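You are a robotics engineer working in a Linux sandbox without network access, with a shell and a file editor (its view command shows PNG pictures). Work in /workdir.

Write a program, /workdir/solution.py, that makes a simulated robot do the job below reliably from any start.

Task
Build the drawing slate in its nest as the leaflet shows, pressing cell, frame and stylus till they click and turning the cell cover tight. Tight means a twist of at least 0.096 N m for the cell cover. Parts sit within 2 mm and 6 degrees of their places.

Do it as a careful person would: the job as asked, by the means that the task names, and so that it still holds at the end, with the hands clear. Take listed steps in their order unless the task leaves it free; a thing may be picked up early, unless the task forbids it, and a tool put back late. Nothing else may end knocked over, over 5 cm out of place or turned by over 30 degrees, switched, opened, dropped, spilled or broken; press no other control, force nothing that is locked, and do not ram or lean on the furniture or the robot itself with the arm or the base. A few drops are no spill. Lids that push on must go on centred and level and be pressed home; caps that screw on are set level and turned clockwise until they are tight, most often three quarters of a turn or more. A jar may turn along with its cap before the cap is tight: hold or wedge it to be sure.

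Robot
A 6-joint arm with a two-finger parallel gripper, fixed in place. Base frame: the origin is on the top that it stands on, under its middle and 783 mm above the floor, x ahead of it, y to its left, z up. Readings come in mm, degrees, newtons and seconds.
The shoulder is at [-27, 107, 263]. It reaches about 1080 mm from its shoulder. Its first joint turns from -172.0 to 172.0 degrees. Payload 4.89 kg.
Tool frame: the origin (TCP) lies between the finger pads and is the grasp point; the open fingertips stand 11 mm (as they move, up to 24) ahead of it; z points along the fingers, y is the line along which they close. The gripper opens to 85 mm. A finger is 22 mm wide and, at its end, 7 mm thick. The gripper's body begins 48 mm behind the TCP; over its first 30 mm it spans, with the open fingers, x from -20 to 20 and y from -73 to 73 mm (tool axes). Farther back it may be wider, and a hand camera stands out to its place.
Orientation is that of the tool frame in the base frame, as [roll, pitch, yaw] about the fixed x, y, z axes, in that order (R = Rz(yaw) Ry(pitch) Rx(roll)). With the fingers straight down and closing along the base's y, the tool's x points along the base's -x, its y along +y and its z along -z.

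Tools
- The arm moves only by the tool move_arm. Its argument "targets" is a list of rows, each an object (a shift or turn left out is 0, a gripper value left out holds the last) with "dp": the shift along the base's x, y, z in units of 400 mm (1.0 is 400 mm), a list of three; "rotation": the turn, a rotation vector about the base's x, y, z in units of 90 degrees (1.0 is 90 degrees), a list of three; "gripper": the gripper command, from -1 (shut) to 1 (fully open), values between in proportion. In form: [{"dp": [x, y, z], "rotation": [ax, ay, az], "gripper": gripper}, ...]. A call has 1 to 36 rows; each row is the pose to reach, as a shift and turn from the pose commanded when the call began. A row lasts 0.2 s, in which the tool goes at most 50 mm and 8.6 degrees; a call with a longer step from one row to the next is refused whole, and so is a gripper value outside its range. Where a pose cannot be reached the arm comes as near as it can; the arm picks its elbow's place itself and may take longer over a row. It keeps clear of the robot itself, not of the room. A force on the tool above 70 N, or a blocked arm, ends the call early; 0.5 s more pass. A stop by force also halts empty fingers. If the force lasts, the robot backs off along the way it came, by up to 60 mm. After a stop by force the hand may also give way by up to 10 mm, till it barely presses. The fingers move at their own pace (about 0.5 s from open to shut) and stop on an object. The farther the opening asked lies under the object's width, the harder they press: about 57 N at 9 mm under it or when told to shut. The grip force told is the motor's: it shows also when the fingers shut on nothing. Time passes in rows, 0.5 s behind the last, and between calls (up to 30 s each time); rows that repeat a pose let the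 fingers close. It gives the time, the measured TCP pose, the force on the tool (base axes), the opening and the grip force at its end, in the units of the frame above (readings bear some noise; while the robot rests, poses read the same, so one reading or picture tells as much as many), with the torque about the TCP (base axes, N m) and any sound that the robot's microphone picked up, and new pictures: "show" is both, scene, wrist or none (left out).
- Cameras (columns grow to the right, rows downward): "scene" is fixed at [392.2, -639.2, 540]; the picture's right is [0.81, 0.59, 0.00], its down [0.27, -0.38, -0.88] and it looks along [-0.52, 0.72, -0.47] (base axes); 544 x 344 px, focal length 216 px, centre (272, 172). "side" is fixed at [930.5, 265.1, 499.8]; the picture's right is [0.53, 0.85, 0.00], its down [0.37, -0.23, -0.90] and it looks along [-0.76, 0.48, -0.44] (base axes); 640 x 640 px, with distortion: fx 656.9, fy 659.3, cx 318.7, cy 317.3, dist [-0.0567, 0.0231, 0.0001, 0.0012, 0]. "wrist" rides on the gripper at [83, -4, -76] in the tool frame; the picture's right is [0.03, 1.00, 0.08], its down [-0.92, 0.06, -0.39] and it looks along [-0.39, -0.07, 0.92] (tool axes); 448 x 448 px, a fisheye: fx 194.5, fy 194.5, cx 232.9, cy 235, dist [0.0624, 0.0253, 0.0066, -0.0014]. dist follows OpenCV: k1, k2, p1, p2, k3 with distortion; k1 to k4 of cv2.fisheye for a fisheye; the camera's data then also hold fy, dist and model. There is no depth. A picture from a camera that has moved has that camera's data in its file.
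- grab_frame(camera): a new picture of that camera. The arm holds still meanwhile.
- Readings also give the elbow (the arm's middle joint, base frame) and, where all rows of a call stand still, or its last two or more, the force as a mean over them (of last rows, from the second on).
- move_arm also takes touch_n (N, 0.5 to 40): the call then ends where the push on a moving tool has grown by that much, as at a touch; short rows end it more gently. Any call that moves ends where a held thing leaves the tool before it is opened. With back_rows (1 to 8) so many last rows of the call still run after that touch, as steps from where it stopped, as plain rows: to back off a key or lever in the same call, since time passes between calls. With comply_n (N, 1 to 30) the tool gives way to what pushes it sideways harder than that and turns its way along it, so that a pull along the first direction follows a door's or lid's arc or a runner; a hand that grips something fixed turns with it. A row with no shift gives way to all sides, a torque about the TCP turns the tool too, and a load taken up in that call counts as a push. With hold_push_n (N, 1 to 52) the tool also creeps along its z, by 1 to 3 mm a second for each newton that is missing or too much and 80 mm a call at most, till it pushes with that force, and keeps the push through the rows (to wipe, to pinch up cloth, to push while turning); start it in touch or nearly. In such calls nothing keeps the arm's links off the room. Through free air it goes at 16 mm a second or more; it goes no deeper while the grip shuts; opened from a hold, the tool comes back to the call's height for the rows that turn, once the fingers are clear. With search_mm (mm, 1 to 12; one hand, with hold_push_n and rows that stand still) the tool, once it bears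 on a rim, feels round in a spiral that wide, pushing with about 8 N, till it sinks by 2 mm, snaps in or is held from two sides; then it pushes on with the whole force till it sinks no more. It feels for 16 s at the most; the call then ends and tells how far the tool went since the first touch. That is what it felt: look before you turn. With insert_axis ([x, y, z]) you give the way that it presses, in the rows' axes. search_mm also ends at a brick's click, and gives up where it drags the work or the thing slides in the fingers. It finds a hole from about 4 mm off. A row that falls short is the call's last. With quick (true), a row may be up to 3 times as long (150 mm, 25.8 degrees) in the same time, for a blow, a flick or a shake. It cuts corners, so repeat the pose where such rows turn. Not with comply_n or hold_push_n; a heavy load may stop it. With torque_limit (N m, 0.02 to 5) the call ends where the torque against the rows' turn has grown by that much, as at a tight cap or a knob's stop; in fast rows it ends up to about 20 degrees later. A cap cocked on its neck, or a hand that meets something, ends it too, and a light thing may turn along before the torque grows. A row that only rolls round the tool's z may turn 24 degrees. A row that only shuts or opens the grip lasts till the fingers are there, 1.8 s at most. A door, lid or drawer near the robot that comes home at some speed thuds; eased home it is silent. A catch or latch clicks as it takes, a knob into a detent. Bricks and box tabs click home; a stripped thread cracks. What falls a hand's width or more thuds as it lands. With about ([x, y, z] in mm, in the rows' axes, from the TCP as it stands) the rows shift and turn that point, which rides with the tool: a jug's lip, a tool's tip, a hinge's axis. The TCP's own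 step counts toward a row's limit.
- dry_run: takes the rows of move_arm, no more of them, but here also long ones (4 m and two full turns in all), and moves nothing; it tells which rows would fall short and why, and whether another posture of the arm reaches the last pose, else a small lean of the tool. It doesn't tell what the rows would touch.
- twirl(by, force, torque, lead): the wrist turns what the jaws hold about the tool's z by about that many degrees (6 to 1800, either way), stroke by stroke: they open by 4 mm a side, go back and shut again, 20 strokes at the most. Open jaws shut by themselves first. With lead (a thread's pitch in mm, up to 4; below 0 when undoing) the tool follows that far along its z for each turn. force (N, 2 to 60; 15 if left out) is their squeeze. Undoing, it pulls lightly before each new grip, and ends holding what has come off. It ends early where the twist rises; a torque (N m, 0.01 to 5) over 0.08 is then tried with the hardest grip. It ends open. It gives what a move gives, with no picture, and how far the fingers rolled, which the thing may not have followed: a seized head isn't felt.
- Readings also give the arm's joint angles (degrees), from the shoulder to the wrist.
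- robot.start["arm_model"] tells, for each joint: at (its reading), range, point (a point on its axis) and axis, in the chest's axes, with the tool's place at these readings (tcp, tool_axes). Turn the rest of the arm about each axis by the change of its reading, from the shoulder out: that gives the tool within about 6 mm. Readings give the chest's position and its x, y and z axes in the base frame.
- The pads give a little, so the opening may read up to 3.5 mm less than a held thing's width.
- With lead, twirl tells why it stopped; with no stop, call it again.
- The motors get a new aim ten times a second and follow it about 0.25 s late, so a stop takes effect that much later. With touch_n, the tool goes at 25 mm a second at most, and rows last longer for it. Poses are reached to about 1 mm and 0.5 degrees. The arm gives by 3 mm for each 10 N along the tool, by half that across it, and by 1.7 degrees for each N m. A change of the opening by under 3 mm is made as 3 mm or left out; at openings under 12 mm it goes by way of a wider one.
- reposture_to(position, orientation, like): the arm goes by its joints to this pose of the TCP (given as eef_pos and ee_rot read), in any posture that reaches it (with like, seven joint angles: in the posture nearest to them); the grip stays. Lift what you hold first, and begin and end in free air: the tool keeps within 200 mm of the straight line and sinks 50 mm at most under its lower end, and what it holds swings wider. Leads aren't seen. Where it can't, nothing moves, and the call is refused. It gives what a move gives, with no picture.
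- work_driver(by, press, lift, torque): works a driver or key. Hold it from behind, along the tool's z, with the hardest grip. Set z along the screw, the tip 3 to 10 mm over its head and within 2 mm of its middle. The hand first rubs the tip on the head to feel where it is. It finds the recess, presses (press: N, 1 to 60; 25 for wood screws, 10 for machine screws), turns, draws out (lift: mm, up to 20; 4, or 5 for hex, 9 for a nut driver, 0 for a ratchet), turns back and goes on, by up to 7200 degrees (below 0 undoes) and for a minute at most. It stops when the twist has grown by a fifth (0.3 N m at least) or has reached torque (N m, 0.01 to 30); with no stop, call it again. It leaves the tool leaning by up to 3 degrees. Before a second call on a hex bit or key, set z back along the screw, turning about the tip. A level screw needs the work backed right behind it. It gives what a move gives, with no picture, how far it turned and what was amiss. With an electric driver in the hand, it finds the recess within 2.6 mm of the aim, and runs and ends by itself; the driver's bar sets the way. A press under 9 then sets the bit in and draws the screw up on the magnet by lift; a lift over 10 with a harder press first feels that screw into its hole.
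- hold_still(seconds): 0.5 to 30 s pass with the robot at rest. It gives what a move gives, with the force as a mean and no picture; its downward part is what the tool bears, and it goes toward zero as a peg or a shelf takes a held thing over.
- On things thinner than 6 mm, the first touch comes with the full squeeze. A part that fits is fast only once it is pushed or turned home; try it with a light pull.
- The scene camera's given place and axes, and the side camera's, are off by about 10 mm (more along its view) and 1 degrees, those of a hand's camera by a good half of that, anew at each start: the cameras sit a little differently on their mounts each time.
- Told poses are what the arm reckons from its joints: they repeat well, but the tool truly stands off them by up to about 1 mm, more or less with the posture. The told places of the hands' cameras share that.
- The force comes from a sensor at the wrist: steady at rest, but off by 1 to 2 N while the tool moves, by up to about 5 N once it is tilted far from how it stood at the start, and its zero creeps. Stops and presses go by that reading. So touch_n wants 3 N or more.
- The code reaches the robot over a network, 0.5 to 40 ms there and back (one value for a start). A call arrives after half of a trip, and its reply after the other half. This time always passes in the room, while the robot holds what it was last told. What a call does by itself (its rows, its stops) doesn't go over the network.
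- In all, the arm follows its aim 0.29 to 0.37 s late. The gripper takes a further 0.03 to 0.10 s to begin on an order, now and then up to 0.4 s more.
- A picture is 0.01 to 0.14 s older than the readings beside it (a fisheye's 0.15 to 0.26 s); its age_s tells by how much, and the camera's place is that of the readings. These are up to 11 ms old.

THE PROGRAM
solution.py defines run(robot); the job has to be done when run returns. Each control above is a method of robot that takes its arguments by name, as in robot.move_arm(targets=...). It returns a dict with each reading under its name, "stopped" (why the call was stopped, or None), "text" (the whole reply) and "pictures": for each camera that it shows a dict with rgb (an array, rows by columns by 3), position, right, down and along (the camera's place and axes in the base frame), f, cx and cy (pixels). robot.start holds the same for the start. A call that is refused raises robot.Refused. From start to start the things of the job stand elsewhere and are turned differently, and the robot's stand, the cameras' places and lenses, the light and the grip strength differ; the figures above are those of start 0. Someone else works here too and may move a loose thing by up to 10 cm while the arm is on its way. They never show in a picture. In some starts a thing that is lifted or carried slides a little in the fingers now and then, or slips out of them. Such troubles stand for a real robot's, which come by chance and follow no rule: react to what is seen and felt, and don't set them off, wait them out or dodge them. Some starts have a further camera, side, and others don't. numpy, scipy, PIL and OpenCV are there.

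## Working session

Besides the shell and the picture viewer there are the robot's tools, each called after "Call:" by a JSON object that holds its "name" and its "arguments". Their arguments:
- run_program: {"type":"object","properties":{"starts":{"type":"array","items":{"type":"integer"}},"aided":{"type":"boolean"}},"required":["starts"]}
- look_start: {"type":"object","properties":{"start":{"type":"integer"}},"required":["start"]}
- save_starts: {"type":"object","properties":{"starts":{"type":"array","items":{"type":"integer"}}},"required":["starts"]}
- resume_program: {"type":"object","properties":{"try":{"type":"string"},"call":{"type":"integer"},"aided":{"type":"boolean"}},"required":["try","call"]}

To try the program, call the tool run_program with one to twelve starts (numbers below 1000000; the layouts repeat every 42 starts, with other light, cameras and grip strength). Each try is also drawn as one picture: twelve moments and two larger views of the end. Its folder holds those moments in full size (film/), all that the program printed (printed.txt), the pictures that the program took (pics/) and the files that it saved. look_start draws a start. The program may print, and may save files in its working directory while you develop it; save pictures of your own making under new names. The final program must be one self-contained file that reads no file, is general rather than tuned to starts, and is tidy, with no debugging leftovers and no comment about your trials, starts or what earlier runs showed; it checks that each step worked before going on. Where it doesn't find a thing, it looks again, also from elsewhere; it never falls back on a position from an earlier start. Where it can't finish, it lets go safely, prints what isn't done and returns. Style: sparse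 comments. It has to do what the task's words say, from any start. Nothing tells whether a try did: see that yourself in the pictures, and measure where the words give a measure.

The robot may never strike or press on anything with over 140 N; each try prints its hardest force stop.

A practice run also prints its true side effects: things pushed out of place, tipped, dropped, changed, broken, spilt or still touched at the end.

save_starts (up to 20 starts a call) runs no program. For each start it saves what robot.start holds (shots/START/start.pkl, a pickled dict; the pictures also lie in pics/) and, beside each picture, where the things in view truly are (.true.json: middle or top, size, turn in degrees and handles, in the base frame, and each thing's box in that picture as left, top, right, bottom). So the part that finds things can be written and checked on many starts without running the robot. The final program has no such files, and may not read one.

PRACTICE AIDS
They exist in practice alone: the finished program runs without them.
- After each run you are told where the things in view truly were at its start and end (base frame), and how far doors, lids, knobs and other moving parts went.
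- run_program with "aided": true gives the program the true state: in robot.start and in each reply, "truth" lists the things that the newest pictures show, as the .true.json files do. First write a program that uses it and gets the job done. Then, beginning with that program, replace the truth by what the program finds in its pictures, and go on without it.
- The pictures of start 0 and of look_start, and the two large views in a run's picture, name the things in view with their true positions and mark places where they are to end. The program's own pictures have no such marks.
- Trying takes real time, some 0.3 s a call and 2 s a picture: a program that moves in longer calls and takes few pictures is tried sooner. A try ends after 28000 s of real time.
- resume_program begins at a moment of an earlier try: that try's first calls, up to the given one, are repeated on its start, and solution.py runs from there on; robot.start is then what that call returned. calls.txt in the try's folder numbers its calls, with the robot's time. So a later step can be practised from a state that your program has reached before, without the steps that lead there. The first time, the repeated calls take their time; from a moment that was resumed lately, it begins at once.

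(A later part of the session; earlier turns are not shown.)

```bash
cd /workdir && cat src/b2_parts.py src/b3_spot.py
```

```text
# ---------------------------------------------------------------- the parts (mm, at nominal size, from their feet)

FLOOR = 2.45
LIGHT, DARK, BLUE, GREEN, YELLOW, RED = (1, 1, 1), (-1, -1, -1), (0, 0, 1), (-1, 0.5, -0.2), (1, 1, -2), (2, -1, -1)


def crest(outline, z, tone=LIGHT, hole=False):
    """The upper edge alone of a wall."""
    return loft(outline, (z - 1, z), solid=False, hole=hole, sharp=True, tone=tone).only(lambda x, y, h: h > z - 0.1)


def ring(outer, inner, z, tone=LIGHT):
    return crest(outer, z, tone) + crest(inner, z, tone, hole=True)


RIM = crest(oblong(149.8, 91.7, 7), 8.5, BLUE)
RIBS = (crest(oblong(2.2, 56), 9).at((-61, 0, 0)) + crest(oblong(2.2, 56), 9).at((25, 0, 0))
        + crest(oblong(146.3, 88.2, 5.3), 8.5, hole=True))
for x, y in ((-40, -26), (4, 26)):
    RIBS += ring(circle(23), circle(20.5), 5.5).at((x, 0, 0)) + crest(oblong(15.8, 1.9), 6.6).at((53, y, 0))


LEAFLET = crest(oblong(300, 340, step=4), 2, BLUE).at((150, 170, 0)).only(lambda x, y, z: (x < 100) & (y < 150))


@dataclass
class Part:
    """A part as it rests on one face."""
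    name: str
    size: tuple
    shape: Shape
    period: int             # the turn that leaves it the same, 0 if it is round
    grips: list             # x, y, the fingertips' height, the tool's yaw, width, cost
    yaws: range = range(1)  # the turns to try when matching it
    colour: object = None
    fair: float = 0.5       # the score from which a close match counts
    sunk: float = 0.0       # how much of it the seat hides
    body: Pose = None       # its own frame, if it lies on its side

    def scaled(self, k):
        return replace(self, size=np.multiply(self.size, k), shape=self.shape.at(scale=k), sunk=self.sunk * k,
                       grips=np.multiply(self.grips, [k, k, k, 1, k, 1]))

    def postures(self):
        lying = []
        for axis in {"key": [(0, 90, 0)], "slider": [(0, 90, 0), (90, 0, 0)]}.get(self.name, []):
            R = turn(axis)
            size = abs(R) @ self.size
            body, tip = Pose(UP * size[2] / 2 - R[:, 2] * self.size[2] / 2, R), size[2] * 0.22
            lying.append(replace(self, size=size, shape=self.shape.at(body.p, R), period=360, yaws=range(0, 180, 10), body=body,
                                 grips=np.array([(0, 0, tip, 0, size[1], 0), (0, 0, tip, 90, size[0], 0)])))
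        return [self] + lying


def round_grips(width, tip, y=0.0, cost=0.0):
    return [(0, y, tip, yaw, width, cost) for yaw in range(0, 180, 15)]


def make_parts(k):
    stroke = crest(oblong(10, 1.7, step=0.7), 3.3, DARK).only(lambda x, y, z: abs(x) > 1)
    cell = loft(circle(20), (0, 3.2)) + stroke + stroke.at(R=turn([0, 0, 90]))
    magnet = loft(circle(18), (0, 0.6, 4.4, 5), (0.6, 0, 0, 0.6))
    board = (loft(oblong(30, 62, 1.5), (0, 1.6), tone=GREEN) + ring(circle(24.7), circle(21.5), 3.6, DARK).at((0, 15.5, 0))
             + ring(circle(18.7), circle(16.1), 4.6).at((0, -18.2, 0)))
    screen = crest(oblong(94, 55.7), 4, DARK)
    slider = loft(oblong(14, 7, step=1.2), (0, 1.1, 15, 17), (0.6, 0, 0, 1), tone=RED)
    key = loft(circle(14), (0, 11.2, 12.6), (0, 0, 1.2), tone=(1, 0, -1))
    frame = loft(oblong(150, 91.7, 7, 3), (0, 5.6, 6.6), (0, 0, 1.2), solid=False, tone=YELLOW)
    for hole, x, y in ((oblong(88.5, 50, step=3), -18, 0), (circle(23.7), 53, 15.5), (circle(16.8), 53, -18.2),
                       (oblong(17, 9.4), 16, -37.8)):
        frame += crest(hole, 6.6, YELLOW, hole=True).at((x, y, 0))
    fin = loft(oblong(25, 4.7, step=1.2), (5.8, 13.6), sharp=True, tone=LIGHT).only(lambda x, y, z: z > 13)
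    cover = loft(circle(28.2), (3.5, 5.8)) + fin
    stylus = loft(circle(8), (-47, -37.5, 45, 47), (3.3, 0, 0, 1.3)).at((0, 0, 4), turn([0, 90, 0]))
    rails = [(x, y, 3, 0, 20.9, abs(x) / 10) for x, y in ((-6, -35.4), (-20, -35.4), (-40, -35.4), (-6, 35.4), (-28, 35.4))]
    parts = [Part("magnet", (18, 18, 5), magnet, 0, round_grips(18, 1.8), fair=0.5, sunk=3),
             Part("board", (30, 62, 4.6), board, 360, [(-2, 0, -0.7, 0, 62, 0)] + round_grips(18.7, 2.2, -18.2, 14),
                  range(0, 360, 5), fair=0.27),
             Part("cell", (20, 20, 3.2), cell, 0, round_grips(20, 0.9), range(0, 90, 15), fair=0.33, sunk=2),
             Part("slider", (14, 7, 17), slider, 180, [(0, 0, 10, 0, 7, 0), (0, 0, 11.5, 90, 14, 6)], range(0, 180, 10),
                  is_red, sunk=7),
             Part("key", (14, 14, 12.6), key, 0, round_grips(14, 5), colour=is_orange, sunk=3.5),
             Part("screen", (96, 58, 4), screen, 180, [(x, 0, 0.3, 0, 58, abs(x) / 3) for x in (0, -8, 8)], range(0, 180, 3),
                  fair=0.6),
             Part("frame", (150, 92, 6.6), frame, 360, rails + [(-68.6, 0, 3, 90, 12.8, 8)], range(0, 360, 180), is_yellow),
             Part("cover", (28, 28, 13.6), cover, 0, round_grips(28.2, 2.2), range(0, 180, 12), fair=0.4),
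             Part("stylus", (94, 8, 8), stylus, 360, [(x, 0, 1.5, 0, 8, abs(x) / 4) for x in (0, -12, 12)], range(0, 360, 180),
                  is_teal)]
    return {part.name: part.scaled(k) for part in parts}


def is_red(rgb):
    return tinted(rgb, 355, 20, 0.5)


def is_orange(rgb):
    return tinted(rgb, 32, 20, 0.45)


def is_yellow(rgb):
    return tinted(rgb, 56, 20, 0.25)


def is_teal(rgb):
    return tinted(rgb, 182, 20, 0.38, 95)


def is_green(rgb):
    return tinted(rgb, 150, 28, 0.35, 90)


def is_grey(rgb):
    return rgb.min(-1) > 0.72 * rgb.max(-1)


def is_blue(rgb):
    return tinted(rgb, 220, 30, 0.35)


def calibrate(views, rough, level_known=False):
    """Fits the back's pose and size together with the camera's seat on the hand."""
    mount = views[0].mount
    slate, seat, scale = rough, Pose(mount.p, mount.R), 1.0
    spread = [4, 4, 8, 0.5, 0.5, 0.5, 8, 8, 0 if level_known else 8, 0.03, 0.03, 3, 0.04]
    for shape, inside, reaches in ((RIM, is_blue, (24, 16, 12, 9, 6, 4, 3)), (RIM + RIBS, None, (4, 3, 3, 2, 2, 1.5, 1.5))):
        def build(x):
            mount.p, mount.R = seat.p + x[:3], seat.R @ turn(x[3:6])
            return shape.at(slate.p + x[6:9], turn(x[9:12]) @ slate.R, scale + x[12])
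        x, found = fit(views, build, spread, inside, reaches)
        slate, seat, scale = Pose(slate.p + x[6:9], turn(x[9:12]) @ slate.R), Pose(mount.p, mount.R), scale + x[12]
    return slate, scale, found.min()


def refine(views, shape, pose, spread, inside=None, reaches=(4, 3, 2, 1.5)):
    """Fits a pose; spread is how far it may be out sideways, upward, in tilt and in yaw."""
    def moved(x):
        return Pose(pose.p + x[:3], pose.R @ turn(x[3:]))

    def build(x):
        return shape.at(moved(x).p, moved(x).R)
    x, found = fit(views, build, np.repeat(spread, (2, 1, 2, 1)), inside, reaches)
    return moved(x), found


# ---------------------------------------------------------------- spotting parts

def sweep(plan, shape, yaws):
    """How well a shape's upper edges match at each place of a plan, and at which yaw."""
    smooth = cv2.GaussianBlur(plan.rgb, (0, 0), 0.7)
    slopes = np.stack([cv2.Sobel(smooth, -1, *order, scale=0.25) for order in ((1, 0), (0, 1))])
    size = np.sqrt((slopes ** 2).sum((0, 3))) + 10
    tones, kinds, counts = np.unique(shape.tone, axis=0, return_inverse=True, return_counts=True)
    maps, scores, pad, n = {}, [], int(60 / plan.step), len(size)
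    for yaw in yaws:
        sums = np.zeros((len(tones), n, n), np.float32)
        for (point, _, normal, _), kind in zip(shape.edges @ turn([0, 0, yaw]).T, kinds.ravel()):
            way, tone = round(heading(normal) / 15) % 24, np.float32(unit(tones[kind]))
            if (way, kind) not in maps:
                across, along = np.tensordot(np.float32(turn([0, 0, 180 - 15 * way])[:2, :2]), slopes, 1)
                step = (across @ tone if tone.any() else np.linalg.norm(across, axis=-1)) - 0.7 * np.linalg.norm(along, axis=-1)
                maps[way, kind] = np.pad(np.maximum(-0.2, step / size) * plan.clear / np.float32(counts[kind]), pad)
            column, row = np.int32(np.round(point[:2] / plan.step)) + pad
            sums[kind] += maps[way, kind][row:row + n, column:column + n]
        scores.append(np.sqrt(np.maximum(sums, 0)).mean(0) ** 2)
    return np.max(scores, 0), np.array(yaws)[np.argmax(scores, 0)]


def spot(view, part, level, free):
    """Where the part may lie on about that level, as rough poses with their scores."""
    shape = part.shape.only(lambda x, y, z: part.shape.shown(1e4 * UP)[0])
    top = part.size[2] * 0.7 if part.colour else shape.edges[:, 0, 2].mean()
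    height = view.pose.p[2] - level - top
    plan = Plan(view, Pose([*view.pose.p[:2], level + top]), 2.2 * height, height / 160)
    plan.clear &= free(part, view.pose.p, plan.points)
    results = []
    if part.colour:
        mask = cv2.medianBlur(np.uint8(part.colour(plan.rgb)), 3)
        for operation in (cv2.MORPH_CLOSE, cv2.MORPH_OPEN):
            mask = cv2.morphologyEx(mask, operation, disc(1.9 / plan.step))
        area = part.size[0] * part.size[1]
        for blob in blobs(plan, mask > 0, area / 8, area * 4):
            miss = min(abs(np.log(np.sort(p.size[:2]) / (blob.width, blob.length))).sum() for p in part.postures())
            results.append((np.exp(-0.7 * miss), Pose(blob.p - top * UP, turn([0, 0, blob.yaw]))))
        return sorted(results, key=lambda result: -result[0])

    def share(mask, size):
        return cv2.blur(np.float32(mask), (int(size / plan.step) | 1,) * 2)
    scores, yaws = sweep(plan, shape.only(lambda x, y, z: np.arange(len(x)) % (len(x) // 90 + 1) == 0), part.yaws)
    if part.name == "board":
        scores *= share(is_green(plan.rgb), 28) > 0.15
    else:
        scores *= share(is_grey(plan.rgb), part.size[1] * 0.6) > 0.85
        scores *= (part.name == "cover") | (share(is_yellow(plan.rgb), 30) < 0.35)
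    for _ in range(4):
        _, score, _, cell = cv2.minMaxLoc(scores)
        results.append((score, Pose(plan.place(cell) - top * UP, turn([0, 0, yaws[cell[::-1]]]))))
        cv2.circle(scores, cell, int(12 / plan.step), 0, -1)
    return [result for result in results if result[0] > part.fair / 2]


def levelled(part, pose):
    """The same pose, but with no roll about the stylus's own axis."""
    if part.name != "stylus":
        return pose
    side = unit(np.cross(UP, pose.R[:, 0]))
    R = np.array([pose.R[:, 0], side, np.cross(pose.R[:, 0], side)]).T
    return Pose(pose(UP * part.size[2] / 2) - R[:, 2] * part.size[2] / 2, R)


def polish(views, part, pose):
    """Fits a part from close by; a tilt is taken only where it plainly fits better."""
    flat, flat_found = refine(views, part.shape, pose, (1.5, 1.5, 0, 4))
    free, free_found = refine(views, part.shape, pose, (1.5, 1.5, 6, 4))
    if part.size[0] > 80 or free_found.mean() > flat_found.mean() + 0.08:
        return levelled(part, free), free_found
    return flat, flat_found


def measure(views, part, rough):
    """The posture, pose and match of a part that the first of several views has spotted."""
    ray = (rough.p - views[0].pose.p) / (rough.p - views[0].pose.p)[2]
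    levels = [rough.shifted(ray * rise) for rise in range(-14, 21, 2)]
    if part.name == "frame":
        starts = [(part, refine(views, part.shape, rough @ spun(yaw), (4, 6, 8, 5), part.colour, (14, 14, 10, 7, 4))[0])
                  for yaw in part.yaws]
    elif part.name == "stylus":
        axis, _ = search(views, part.shape, [q @ Pose(R=turn([0, a, 0])) for q in levels for a in range(-15, 16, 5)], 3, 1)
        axis, _ = polish(views, part, axis)
        ends = part.shape.only(lambda x, y, z: abs(x) > 0.38 * part.size[0])
        starts = [(part, search(views, ends, [axis @ spun(yaw, (x, 0, 0)) for x in range(-25, 26)], 0, 1)[0]) for yaw in part.yaws]
    else:
        starts = [(p, search(views, p.shape, [q @ spun(yaw) for q in levels for yaw in (p.yaws if p.colour else [0])], 2, 1)[0])
                  for p in part.postures()]
    results = [(posture, *polish(views, posture, pose)) for posture, pose in starts]
    return max(results, key=lambda r: r[2].mean() + search(views, r[0].shape, [r[1]], 0, 1)[1])


def chamfer_vote(view, part, pose):
    """Positive where the outline of a lying part has its blunted corners at the end that the pose says."""
    ways = turn(np.outer(np.arange(0, 360, 3), UP))[:, :2, 0]

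    def lopsidedness(outline):
        extent = (outline @ ways.T).max(0) + (outline @ ways.T).min(0)
        return extent - ways @ np.linalg.lstsq(ways, extent, rcond=None)[0]
    outlines = [view.project((pose @ spun(yaw))(part.shape.edges[:, 0])) for yaw in (0, 180)]
    middle = view.project(pose(UP * part.size[2] / 2))
    radii = (((np.vstack(outlines) - middle) @ ways.T).max(0) / np.maximum(ways @ ways.T, 1e-3)).min(1)
    offsets = np.arange(-3.5, 3.01, 0.25)
    falls = np.maximum(0, -np.diff(view.sample(middle + (radii[:, None] + offsets)[..., None] * ways[:, None])[..., 0])) ** 2
    radii += falls @ (offsets[1:] - 0.125) / (falls.sum(1) + 1e-6)
    said, other, seen = map(lopsidedness, outlines + [middle + radii[:, None] * ways])
    return (2 * seen - said - other) @ (said - other) / ((said - other) @ (said - other))
```

```bash
cd /workdir && cat src/c_arm.py src/d1_bench.py
```

```text
# ---------------------------------------------------------------- arm

class Arm:
    """Moves the tool, keeping track of the commanded pose that the rows refer to."""

    def __init__(self, robot):
        self.robot, self.reply = robot, robot.start
        self.aim = self.pose
        self.mount, self.balance = Pose(), 1.0
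        self.room = lambda points: np.full(len(points), np.inf)
        self.hub = None
        model = robot.start["arm_model"]
        point, axis = np.array(model["point"], float), np.array(model["axis"], float)
        self.shoulder = point[0] + robot.start["chest position"]
        self.offset = (point[6] - point[0]) @ axis[1]
        self.span = sum(np.linalg.norm(np.cross(point[b] - point[a], axis[1])) for a, b in ((1, 3), (3, 4)))
        self.wrist = abs((point[6] - point[4]) @ axis[5])
        self.hand = abs((model["tcp"] - point[5]) @ axis[6])
        camera = robot.start["pictures"]["wrist"]
        self.eye = self.pose.inv()(camera["position"])
        housing = self.pose.inv()(camera["position"] - 14 * np.array(camera["along"]))
        self.balls = np.array([[0, 0, z, 39] for z in range(-100, -290, -20)] + [[*housing, 28], [50, 0, -105, 18]]
                              + [[-50, y, z, 11] for y in (-7, 7) for z in (-85, -97, -108)]
                              + [[0, y, -62, 24] for y in (-45, -15, 15, 45)]
                              + [[0, y, -25, 20] for y in (-22, 22)] + [[0, y, 10, 14] for y in (-9, 9)], float)
        self.load = np.zeros((0, 4))
        self.sounds = ""

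    @property
    def pose(self):
        return tool_pose(self.reply)

    @property
    def gap(self):
        return self.reply["finger_gap"]

    @property
    def tip(self):
        """Height of the fingertips' lowest corner."""
        return self.pose(corners((-11, 11), [0], [tip_length(self.gap)]))[:, 2].min()

    def bearing(self, p):
        """Angle of the first joint that brings the wrist over p."""
        v = np.asarray(p) - self.shoulder
        return heading(v) - np.degrees(np.arcsin(min(1.0, self.offset / np.hypot(*v[:2]))))

    def posture(self, pose):
        """Spare reach (mm) and the last joint's angle at a pose."""
        along = pose.R[:, 2]
        centre = pose.p - self.hand * along
        out, side, _ = turn([0, 0, self.bearing(centre)]).T
        link = unit(np.cross(along, side))
        arm = centre - self.wrist * link - self.shoulder
        roll = np.degrees(np.arctan2(np.cross(pose.R[:, 0], link) @ along, -pose.R[:, 0] @ link))
        stretch = np.hypot(arm @ out, arm[2])
        return min(self.span - stretch, stretch - 190), roll

    def clearance(self, pose):
        balls = np.r_[self.balls, self.load]
        return np.min(self.room(pose(balls[:, :3])) - balls[:, 3]) - 5

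    def strain(self, pose):
        """Grows as a pose nears the arm's limits or the leaflet; infinite beyond them."""
        spare, roll = self.posture(pose)
        margins = np.array([spare - 8, 168 - abs(roll), self.clearance(pose) * 2])
        return np.inf if margins.min() < 0 else np.maximum(0, 20 - margins).sum() / 3 + abs(roll) / 60

    def allows(self, pose):
        return self.strain(pose) < np.inf

    def line(self, a, b, step=45.0, spin=8.0):
        """Poses from a to b, rolling the way that the last joint's range permits."""
        def split(pose):
            lean = swing(-UP, pose.R[:, 2])
            roll = wrap(heading(-turn(-lean) @ pose.R[:, 0]) - self.bearing(pose.p))
            return np.r_[pose.p, lean, roll + self.bearing(pose.p)]
        a, b = split(a), split(b)
        count = max(1, int(np.ceil(max(np.linalg.norm((b - a)[:3]) / step, np.linalg.norm((b - a)[3:]) * 1.1 / spin))))
        return [Pose(x[:3], turn(x[3:6]) @ down(x[6])) for x in np.linspace(a, b, count + 1)[1:]]

    def follow(self, poses, gap=None, **options):
        """Runs the poses as rows; tells why the arm stopped early, if it did."""
        for first in range(0, len(poses), 36):
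            part = poses[first:first + 36]
            rows = [{"dp": ((q.p - self.aim.p) / 400).tolist(),
                     "rotation": (turn_of(q.R @ self.aim.R.T) / 90).tolist()} for q in part]
            if gap is not None:
                rows = [dict(row, gripper=float(np.clip(gap / 42.5 - 1, -1, 1))) for row in rows]
            self.reply = self.robot.move_arm(targets=rows, **options)
            self.sounds += str(self.reply.get("heard", ""))
            short = [line for line in self.reply["text"].splitlines() if "out of reach" in line]
            stopped = self.reply["stopped"] or " ".join(short)
            self.aim = self.pose if stopped else part[-1]
            if stopped:
                return stopped
        return ""

    def through(self, poses, gap=None, step=45.0):
        """Moves through free air."""
        rows = [q for a, b in zip([self.aim] + poses, poses) for q in self.line(a, b, step)]
        stopped = self.follow(rows + rows[-1:] * 2, gap)
        if np.linalg.norm(self.pose.p - self.aim.p) > 1.3 or np.linalg.norm(turn_of(self.pose.R @ self.aim.R.T)) > 1:
            self.aim = self.pose
        if stopped:
            raise Trouble(stopped)

    def travel(self, goal, level, gap=None):
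        """Goes up to the level, over to the goal round the leaflet, and down."""
        start, end = (q.shifted(UP * max(0.0, level - q.p[2])) for q in (self.aim, goal))
        if gap is not None and abs(gap - self.gap) > 2 and start.p[2] > self.aim.p[2] + 1:
            self.through([start])
        routes = [[start, end]]
        if self.hub is not None:
            hub = np.r_[self.hub[:2], max(start.p[2], end.p[2])]
            routes += [[start, Pose(start.p, end.R), end], [start, Pose(end.p, start.R), end],
                       [start, Pose(hub, start.R), Pose(hub, end.R), end]]

        def margin(route):
            rows = [q for a, b in zip(route, route[1:]) for q in self.line(a, b, 25, 15)]
            return min(0.0, *(min(self.clearance(q), self.posture(q)[0] - 4) for q in rows))
        self.through(max(routes, key=margin) + [goal], gap)

    def settle(self, goal, gap=None):
        """Comes to a pose closely; the joints ignore tiny steps, so each try starts from a little way off."""
        for angle in (90, 270, 45, 225, 135, 315):
            aside = goal.shifted(turn([0, 0, self.bearing(goal.p) + angle]) @ [2, 0, 3])
            self.through([aside, aside, goal], gap, 20)
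            if np.linalg.norm((goal.p - self.pose.p)[:2]) < 0.3:
                break

    def shift(self, by, step=20.0, **options):
        return self.follow(self.line(self.aim, self.aim.shifted(by), step), **options)

    def feel(self, depth, step=1.2, up=UP):
        """Sinks slowly; tells whether it met something."""
        return bool(self.shift(-depth * up, step, touch_n=3.5))

    def jaws(self, gap):
        self.follow([self.aim] * 3, gap)

    def push(self, force, poses=None, **options):
        """Bears down with a force; the commanded pose then lies deeper than the tool by the arm's give."""
        stopped = self.follow(poses or [self.aim] * 6, hold_push_n=force, **options)
        along = self.aim.R[:, 2]
        self.aim = self.aim.shifted(along * ((self.pose.p - self.aim.p) @ along - 0.29 * (self.reply["ft_force"] @ along)))
        return stopped

    def look(self):
        picture = self.robot.grab_frame(camera="wrist")["pictures"]["wrist"]
        return View(picture, self.pose, self.gap, self.mount, self.balance)


# ---------------------------------------------------------------- the bench and where things are on it

def box_distance(points, half):
    """Signed distance from a box about the origin."""
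    beyond = abs(points) - half
    return np.linalg.norm(np.maximum(beyond, 0), axis=-1) + np.minimum(beyond.max(-1), 0)


@dataclass
class Sighting:
    part: Part
    pose: Pose
    views: list = None

    def distance(self, points, axes=3):
        half = self.part.size / 2
        return box_distance((self.pose.inv()(points) - half * UP)[..., :axes], half[:axes]).min()

    @property
    def outline(self):
        return self.pose(self.part.shape.edges[::3, 0])


class Bench:
    """Finds the nest, the leaflet and the loose parts with the hand camera."""

    def __init__(self, arm):
        self.arm = arm
        self.leads, self.seated, self.surveys = {}, [], 0
        self.slate = self.find_nest()
        arm.room, arm.hub = self.room_unseen, self.slate([-100, -140, 0])
        views = self.study_nest()
        self.parts = make_parts(self.scale)
        self.survey(views)

    @property
    def level(self):
        return self.slate.p[2] + 60

    def find_nest(self):
        arm = self.arm
        ahead = arm.bearing(arm.pose.p)
        for bearing in np.clip(ahead + np.array([0, 40, -40, 80, -80]), -165, 165):
            over = arm.shoulder * [1, 1, 0] + turn([0, 0, bearing]) @ [560, arm.offset, 330]
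            with suppress(Trouble):
                arm.travel(Pose(over, down(bearing) @ turn([0, -15, 0])), 330)
                slate = spot_nest(arm.look())
                if slate:
                    return slate
        raise Trouble("the nest was not found")

    def room_unseen(self, points):
        """Distance from all the space beyond the nest's far end, where the leaflet stands."""
        x, y, z = self.slate.inv()(points).T
        return np.max([95 - x, (0.5 * z - 110 - y) * 0.89, z - 285], 0)

    def study_nest(self):
        arm = self.arm

        def view(x, y, height, yaw):
            R = down(self.slate.yaw + yaw)
            arm.travel(Pose(self.slate([x, y, height]) - R @ arm.eye * [1, 1, 0], R), self.level + 10, 85)
            return arm.look()
        views = [view(-40, -10, 120, 0)]
        arm.balance, self.slate = white_balance(views[0]), spot_nest(views[0]) or self.slate
        views += [view(0, 30, 60, -90), view(-60, 0, 60, 0), view(0, -30, 60, 90)]
        self.slate, k, _ = calibrate(views, self.slate)
        arm.travel(Pose(self.slate([-18 * k, 26 * k, 46]), down(self.slate.yaw)), self.level, 0)
        if not arm.feel(42, 1.8):
            raise Trouble("the slate's back was not felt where it was seen")
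        arm.push(3)
        rise = arm.tip - FLOOR * k - self.slate.p[2]
        self.slate, arm.mount.p = self.slate.shifted(rise * UP), arm.mount.p + rise * views[0].told.R[2]
        views += [view(-28, 78, 42, -70), view(-45, 0, 42, 0), view(-28, -78, 42, 70)]
        self.slate, self.scale, match = calibrate(views, self.slate, level_known=True)
        if match < 0.3:
            raise Trouble("the slate's back was not made out")
        return views

    def look_at(self, point, height, above=1.0, yaws=range(-165, 166, 15)):
        """A picture with the camera above a point (1) or with the fingers above it (0), as nearly as the room allows."""
        arm, options = self.arm, []
        bearing = arm.bearing(point)
        out, side, _ = turn([0, 0, bearing]).T
        for yaw, lean, short in itertools.product(yaws, (0, 10, 20, 30), (0, 25, -40, 60, -100, 120)):
            R = turn(-lean * side) @ down(bearing + yaw)
            over = point - short * out - R @ (above * arm.eye + (1 - above) * 30 * UP)
            pose = Pose([*over[:2], self.slate.p[2] + height], R)
            options.append((lean / 3 + abs(short) / 3 + np.linalg.norm(turn_of(R @ arm.aim.R.T)) / 60 + arm.strain(pose), pose))
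        for cost, pose in sorted(options, key=lambda option: option[0])[:60:12]:
            if cost < np.inf:
                with suppress(Trouble):
                    arm.travel(pose, self.level, 85)
                    return arm.look()
        raise Trouble("a place could not be looked at")

    def survey(self, nest_views=()):
        """Looks the bench over and notes where each part may be; each round looks from other places."""
        step = np.array([-45, 35, 0]) * (0, 1, -1)[self.surveys % 3]
        self.surveys += 1
        views = []
        for place in ((-10, 30), (-190, 30), (-350, 20), (-330, -140), (-130, -150), (20, -160), (170, -180)):
            with suppress(Trouble):
                views.append(self.look_at(self.slate([*place, 0] + step), 115))
        if nest_views:
            corner, _ = search([*nest_views, *views], LEAFLET, [self.slate @ spun(a, (118, -85, -8)) for a in range(-8, 9, 2)], 30, 2)
            self.to_leaflet = (corner @ Pose(R=turn([-28, 0, 0]))).inv()
            self.arm.room = lambda points: box_distance(self.to_leaflet(points) - [230, 2, 160], [230, 5, 165])
        for name, part in self.parts.items():
            hits = [(score - np.linalg.norm((pose.p - view.pose.p)[:2]) / 2500, pose) for view in views if self.wanted(name)
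                    for score, pose in spot(view, part, self.slate.p[2], self.free)]
            self.leads[name] = []
            for _, pose in sorted(hits, key=lambda hit: -hit[0]):
                if all(np.linalg.norm(pose.p - lead.pose.p) > 25 for lead in self.leads[name]):
                    self.leads[name].append(Sighting(part, pose))
            del self.leads[name][5:]

    def wanted(self, name):
        return (2 if name == "magnet" else 1) - sum(seen.part.name == name for seen in self.seated)

    def others(self, seen):
        """The other loose parts, each where it most likely lies."""
        return [lead for name, leads in self.leads.items() for lead in leads[:self.wanted(name)] if lead is not seen]

    def free(self, part, eye, points):
        """Where a loose part may be seen: not in the leaflet's drawings, on the belt, or in what only looks like it."""
        a, b = self.to_leaflet(eye), self.to_leaflet(points)
        crossing = a + (b - a) * a[1] / (a[1] - b[..., 1:2] + 1e-9)
        free = (a[1] * b[..., 1] > 0) | (crossing[..., 0] < 0) | (crossing[..., 2] < 0)
        for seen in self.seated:
            if seen.part.name == part.name:
                free &= np.linalg.norm((points - seen.pose.p)[..., :2], axis=-1) > 14
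        eye, points = self.slate.inv()(eye), self.slate.inv()(points)
        for z in (-8, 2) if part.name in ("key", "frame") else ():
            ground = eye + (points - eye) * (z - eye[2]) / (points[..., 2:] - eye[2])
            beyond = (abs(ground[..., :2]) - self.parts["frame"].size[:2] / 2).max(-1)
            free &= (beyond < 0) | (beyond > 23)
        return free & (points[..., 1] < 150 + part.size[0] / 2) & (points[..., 1] > -290)

    def inspect(self, part, near):
        """Looks closely for a part about a point and measures it."""
        height = 45 + part.size[0] / 4
        for _ in range(2):
            top = self.look_at(near, height)
            hits = []
            for level in (near[2], *(self.slate.p[2] + np.array([6, -7]))):
                hits += [(score - np.linalg.norm((pose.p - near)[:2]) / 300, pose)
                         for score, pose in spot(top, part, level, self.free) if score > part.fair]
            if part.name == "magnet":
                cell = self.parts["cell"]
                crosses = [pose.p for score, pose in spot(top, cell, near[2], self.free) if score > cell.fair + 0.05]
                hits = [hit for hit in hits if all(np.linalg.norm((hit[1].p - p)[:2]) > 12 for p in crosses)]
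            if not hits:
                return None
            rough = max(hits, key=lambda hit: hit[0])[1]
            near, off = rough.p, np.linalg.norm((rough.p - near)[:2])
            if off < 25:
                break
        views = [top, self.look_at(near, height, above=0)]
        posture, pose, match = measure(views, part, rough)
        LOG("inspect", part.name, self.slate.inv()(pose.p), wrap(pose.yaw - self.slate.yaw), pose.tilt, match, bool(posture.body), sight=Sighting(posture, pose, views))
        return Sighting(posture, pose, views) if match.mean() > 0.42 else None

    def find(self, name):
        for again in range(4):
            if again:
                self.survey()
            leads = self.leads[name]
            while leads:
                seen = self.inspect(self.parts[name], leads.pop(0).pose.p)
                if seen:
                    leads.insert(0, seen)
                    return seen
        raise Missing(f"the {name} was not found")

    def obstacles(self, seen):
        """What the fingers should keep clear of, as a function that gives the distance of points from it."""
        k = self.scale
        boxes = [(0, 0, 75 + 20 / k, 46 + 20 / k, -2), (0, 0, 75 + 5 / k, 46 + 5 / k, 1), (-61, 0, 1, 28, 9), (25, 0, 1, 28, 9)]
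        for a in (-1, 1):
            boxes += [(74 * a, 0, 1, 46, 8.5), (0, 45 * a, 75, 1, 8.5)]
            for b in (-1, 1):
                boxes += [(50.4 * a - 18, 27 * b, 1, 5, 13), (46 * a - 18, 31.3 * b, 5, 1, 13)]
        x, y, length, width, top = k * np.array(boxes).T
        middles, halves = np.c_[x, y, top - 20][:, None], np.c_[length, width, top * 0 + 20][:, None]
        things = self.others(seen) + [other for other in self.seated if other.part.size[2] > 10]
        to_slate = self.slate.inv()

        def distance(points):
            near = [thing.distance(points) for thing in things if np.linalg.norm(thing.pose.p - points[0]) < 60 + thing.part.size[0]]
            return min([box_distance(to_slate(points) - middles, halves).min(), *near])
        return distance
```

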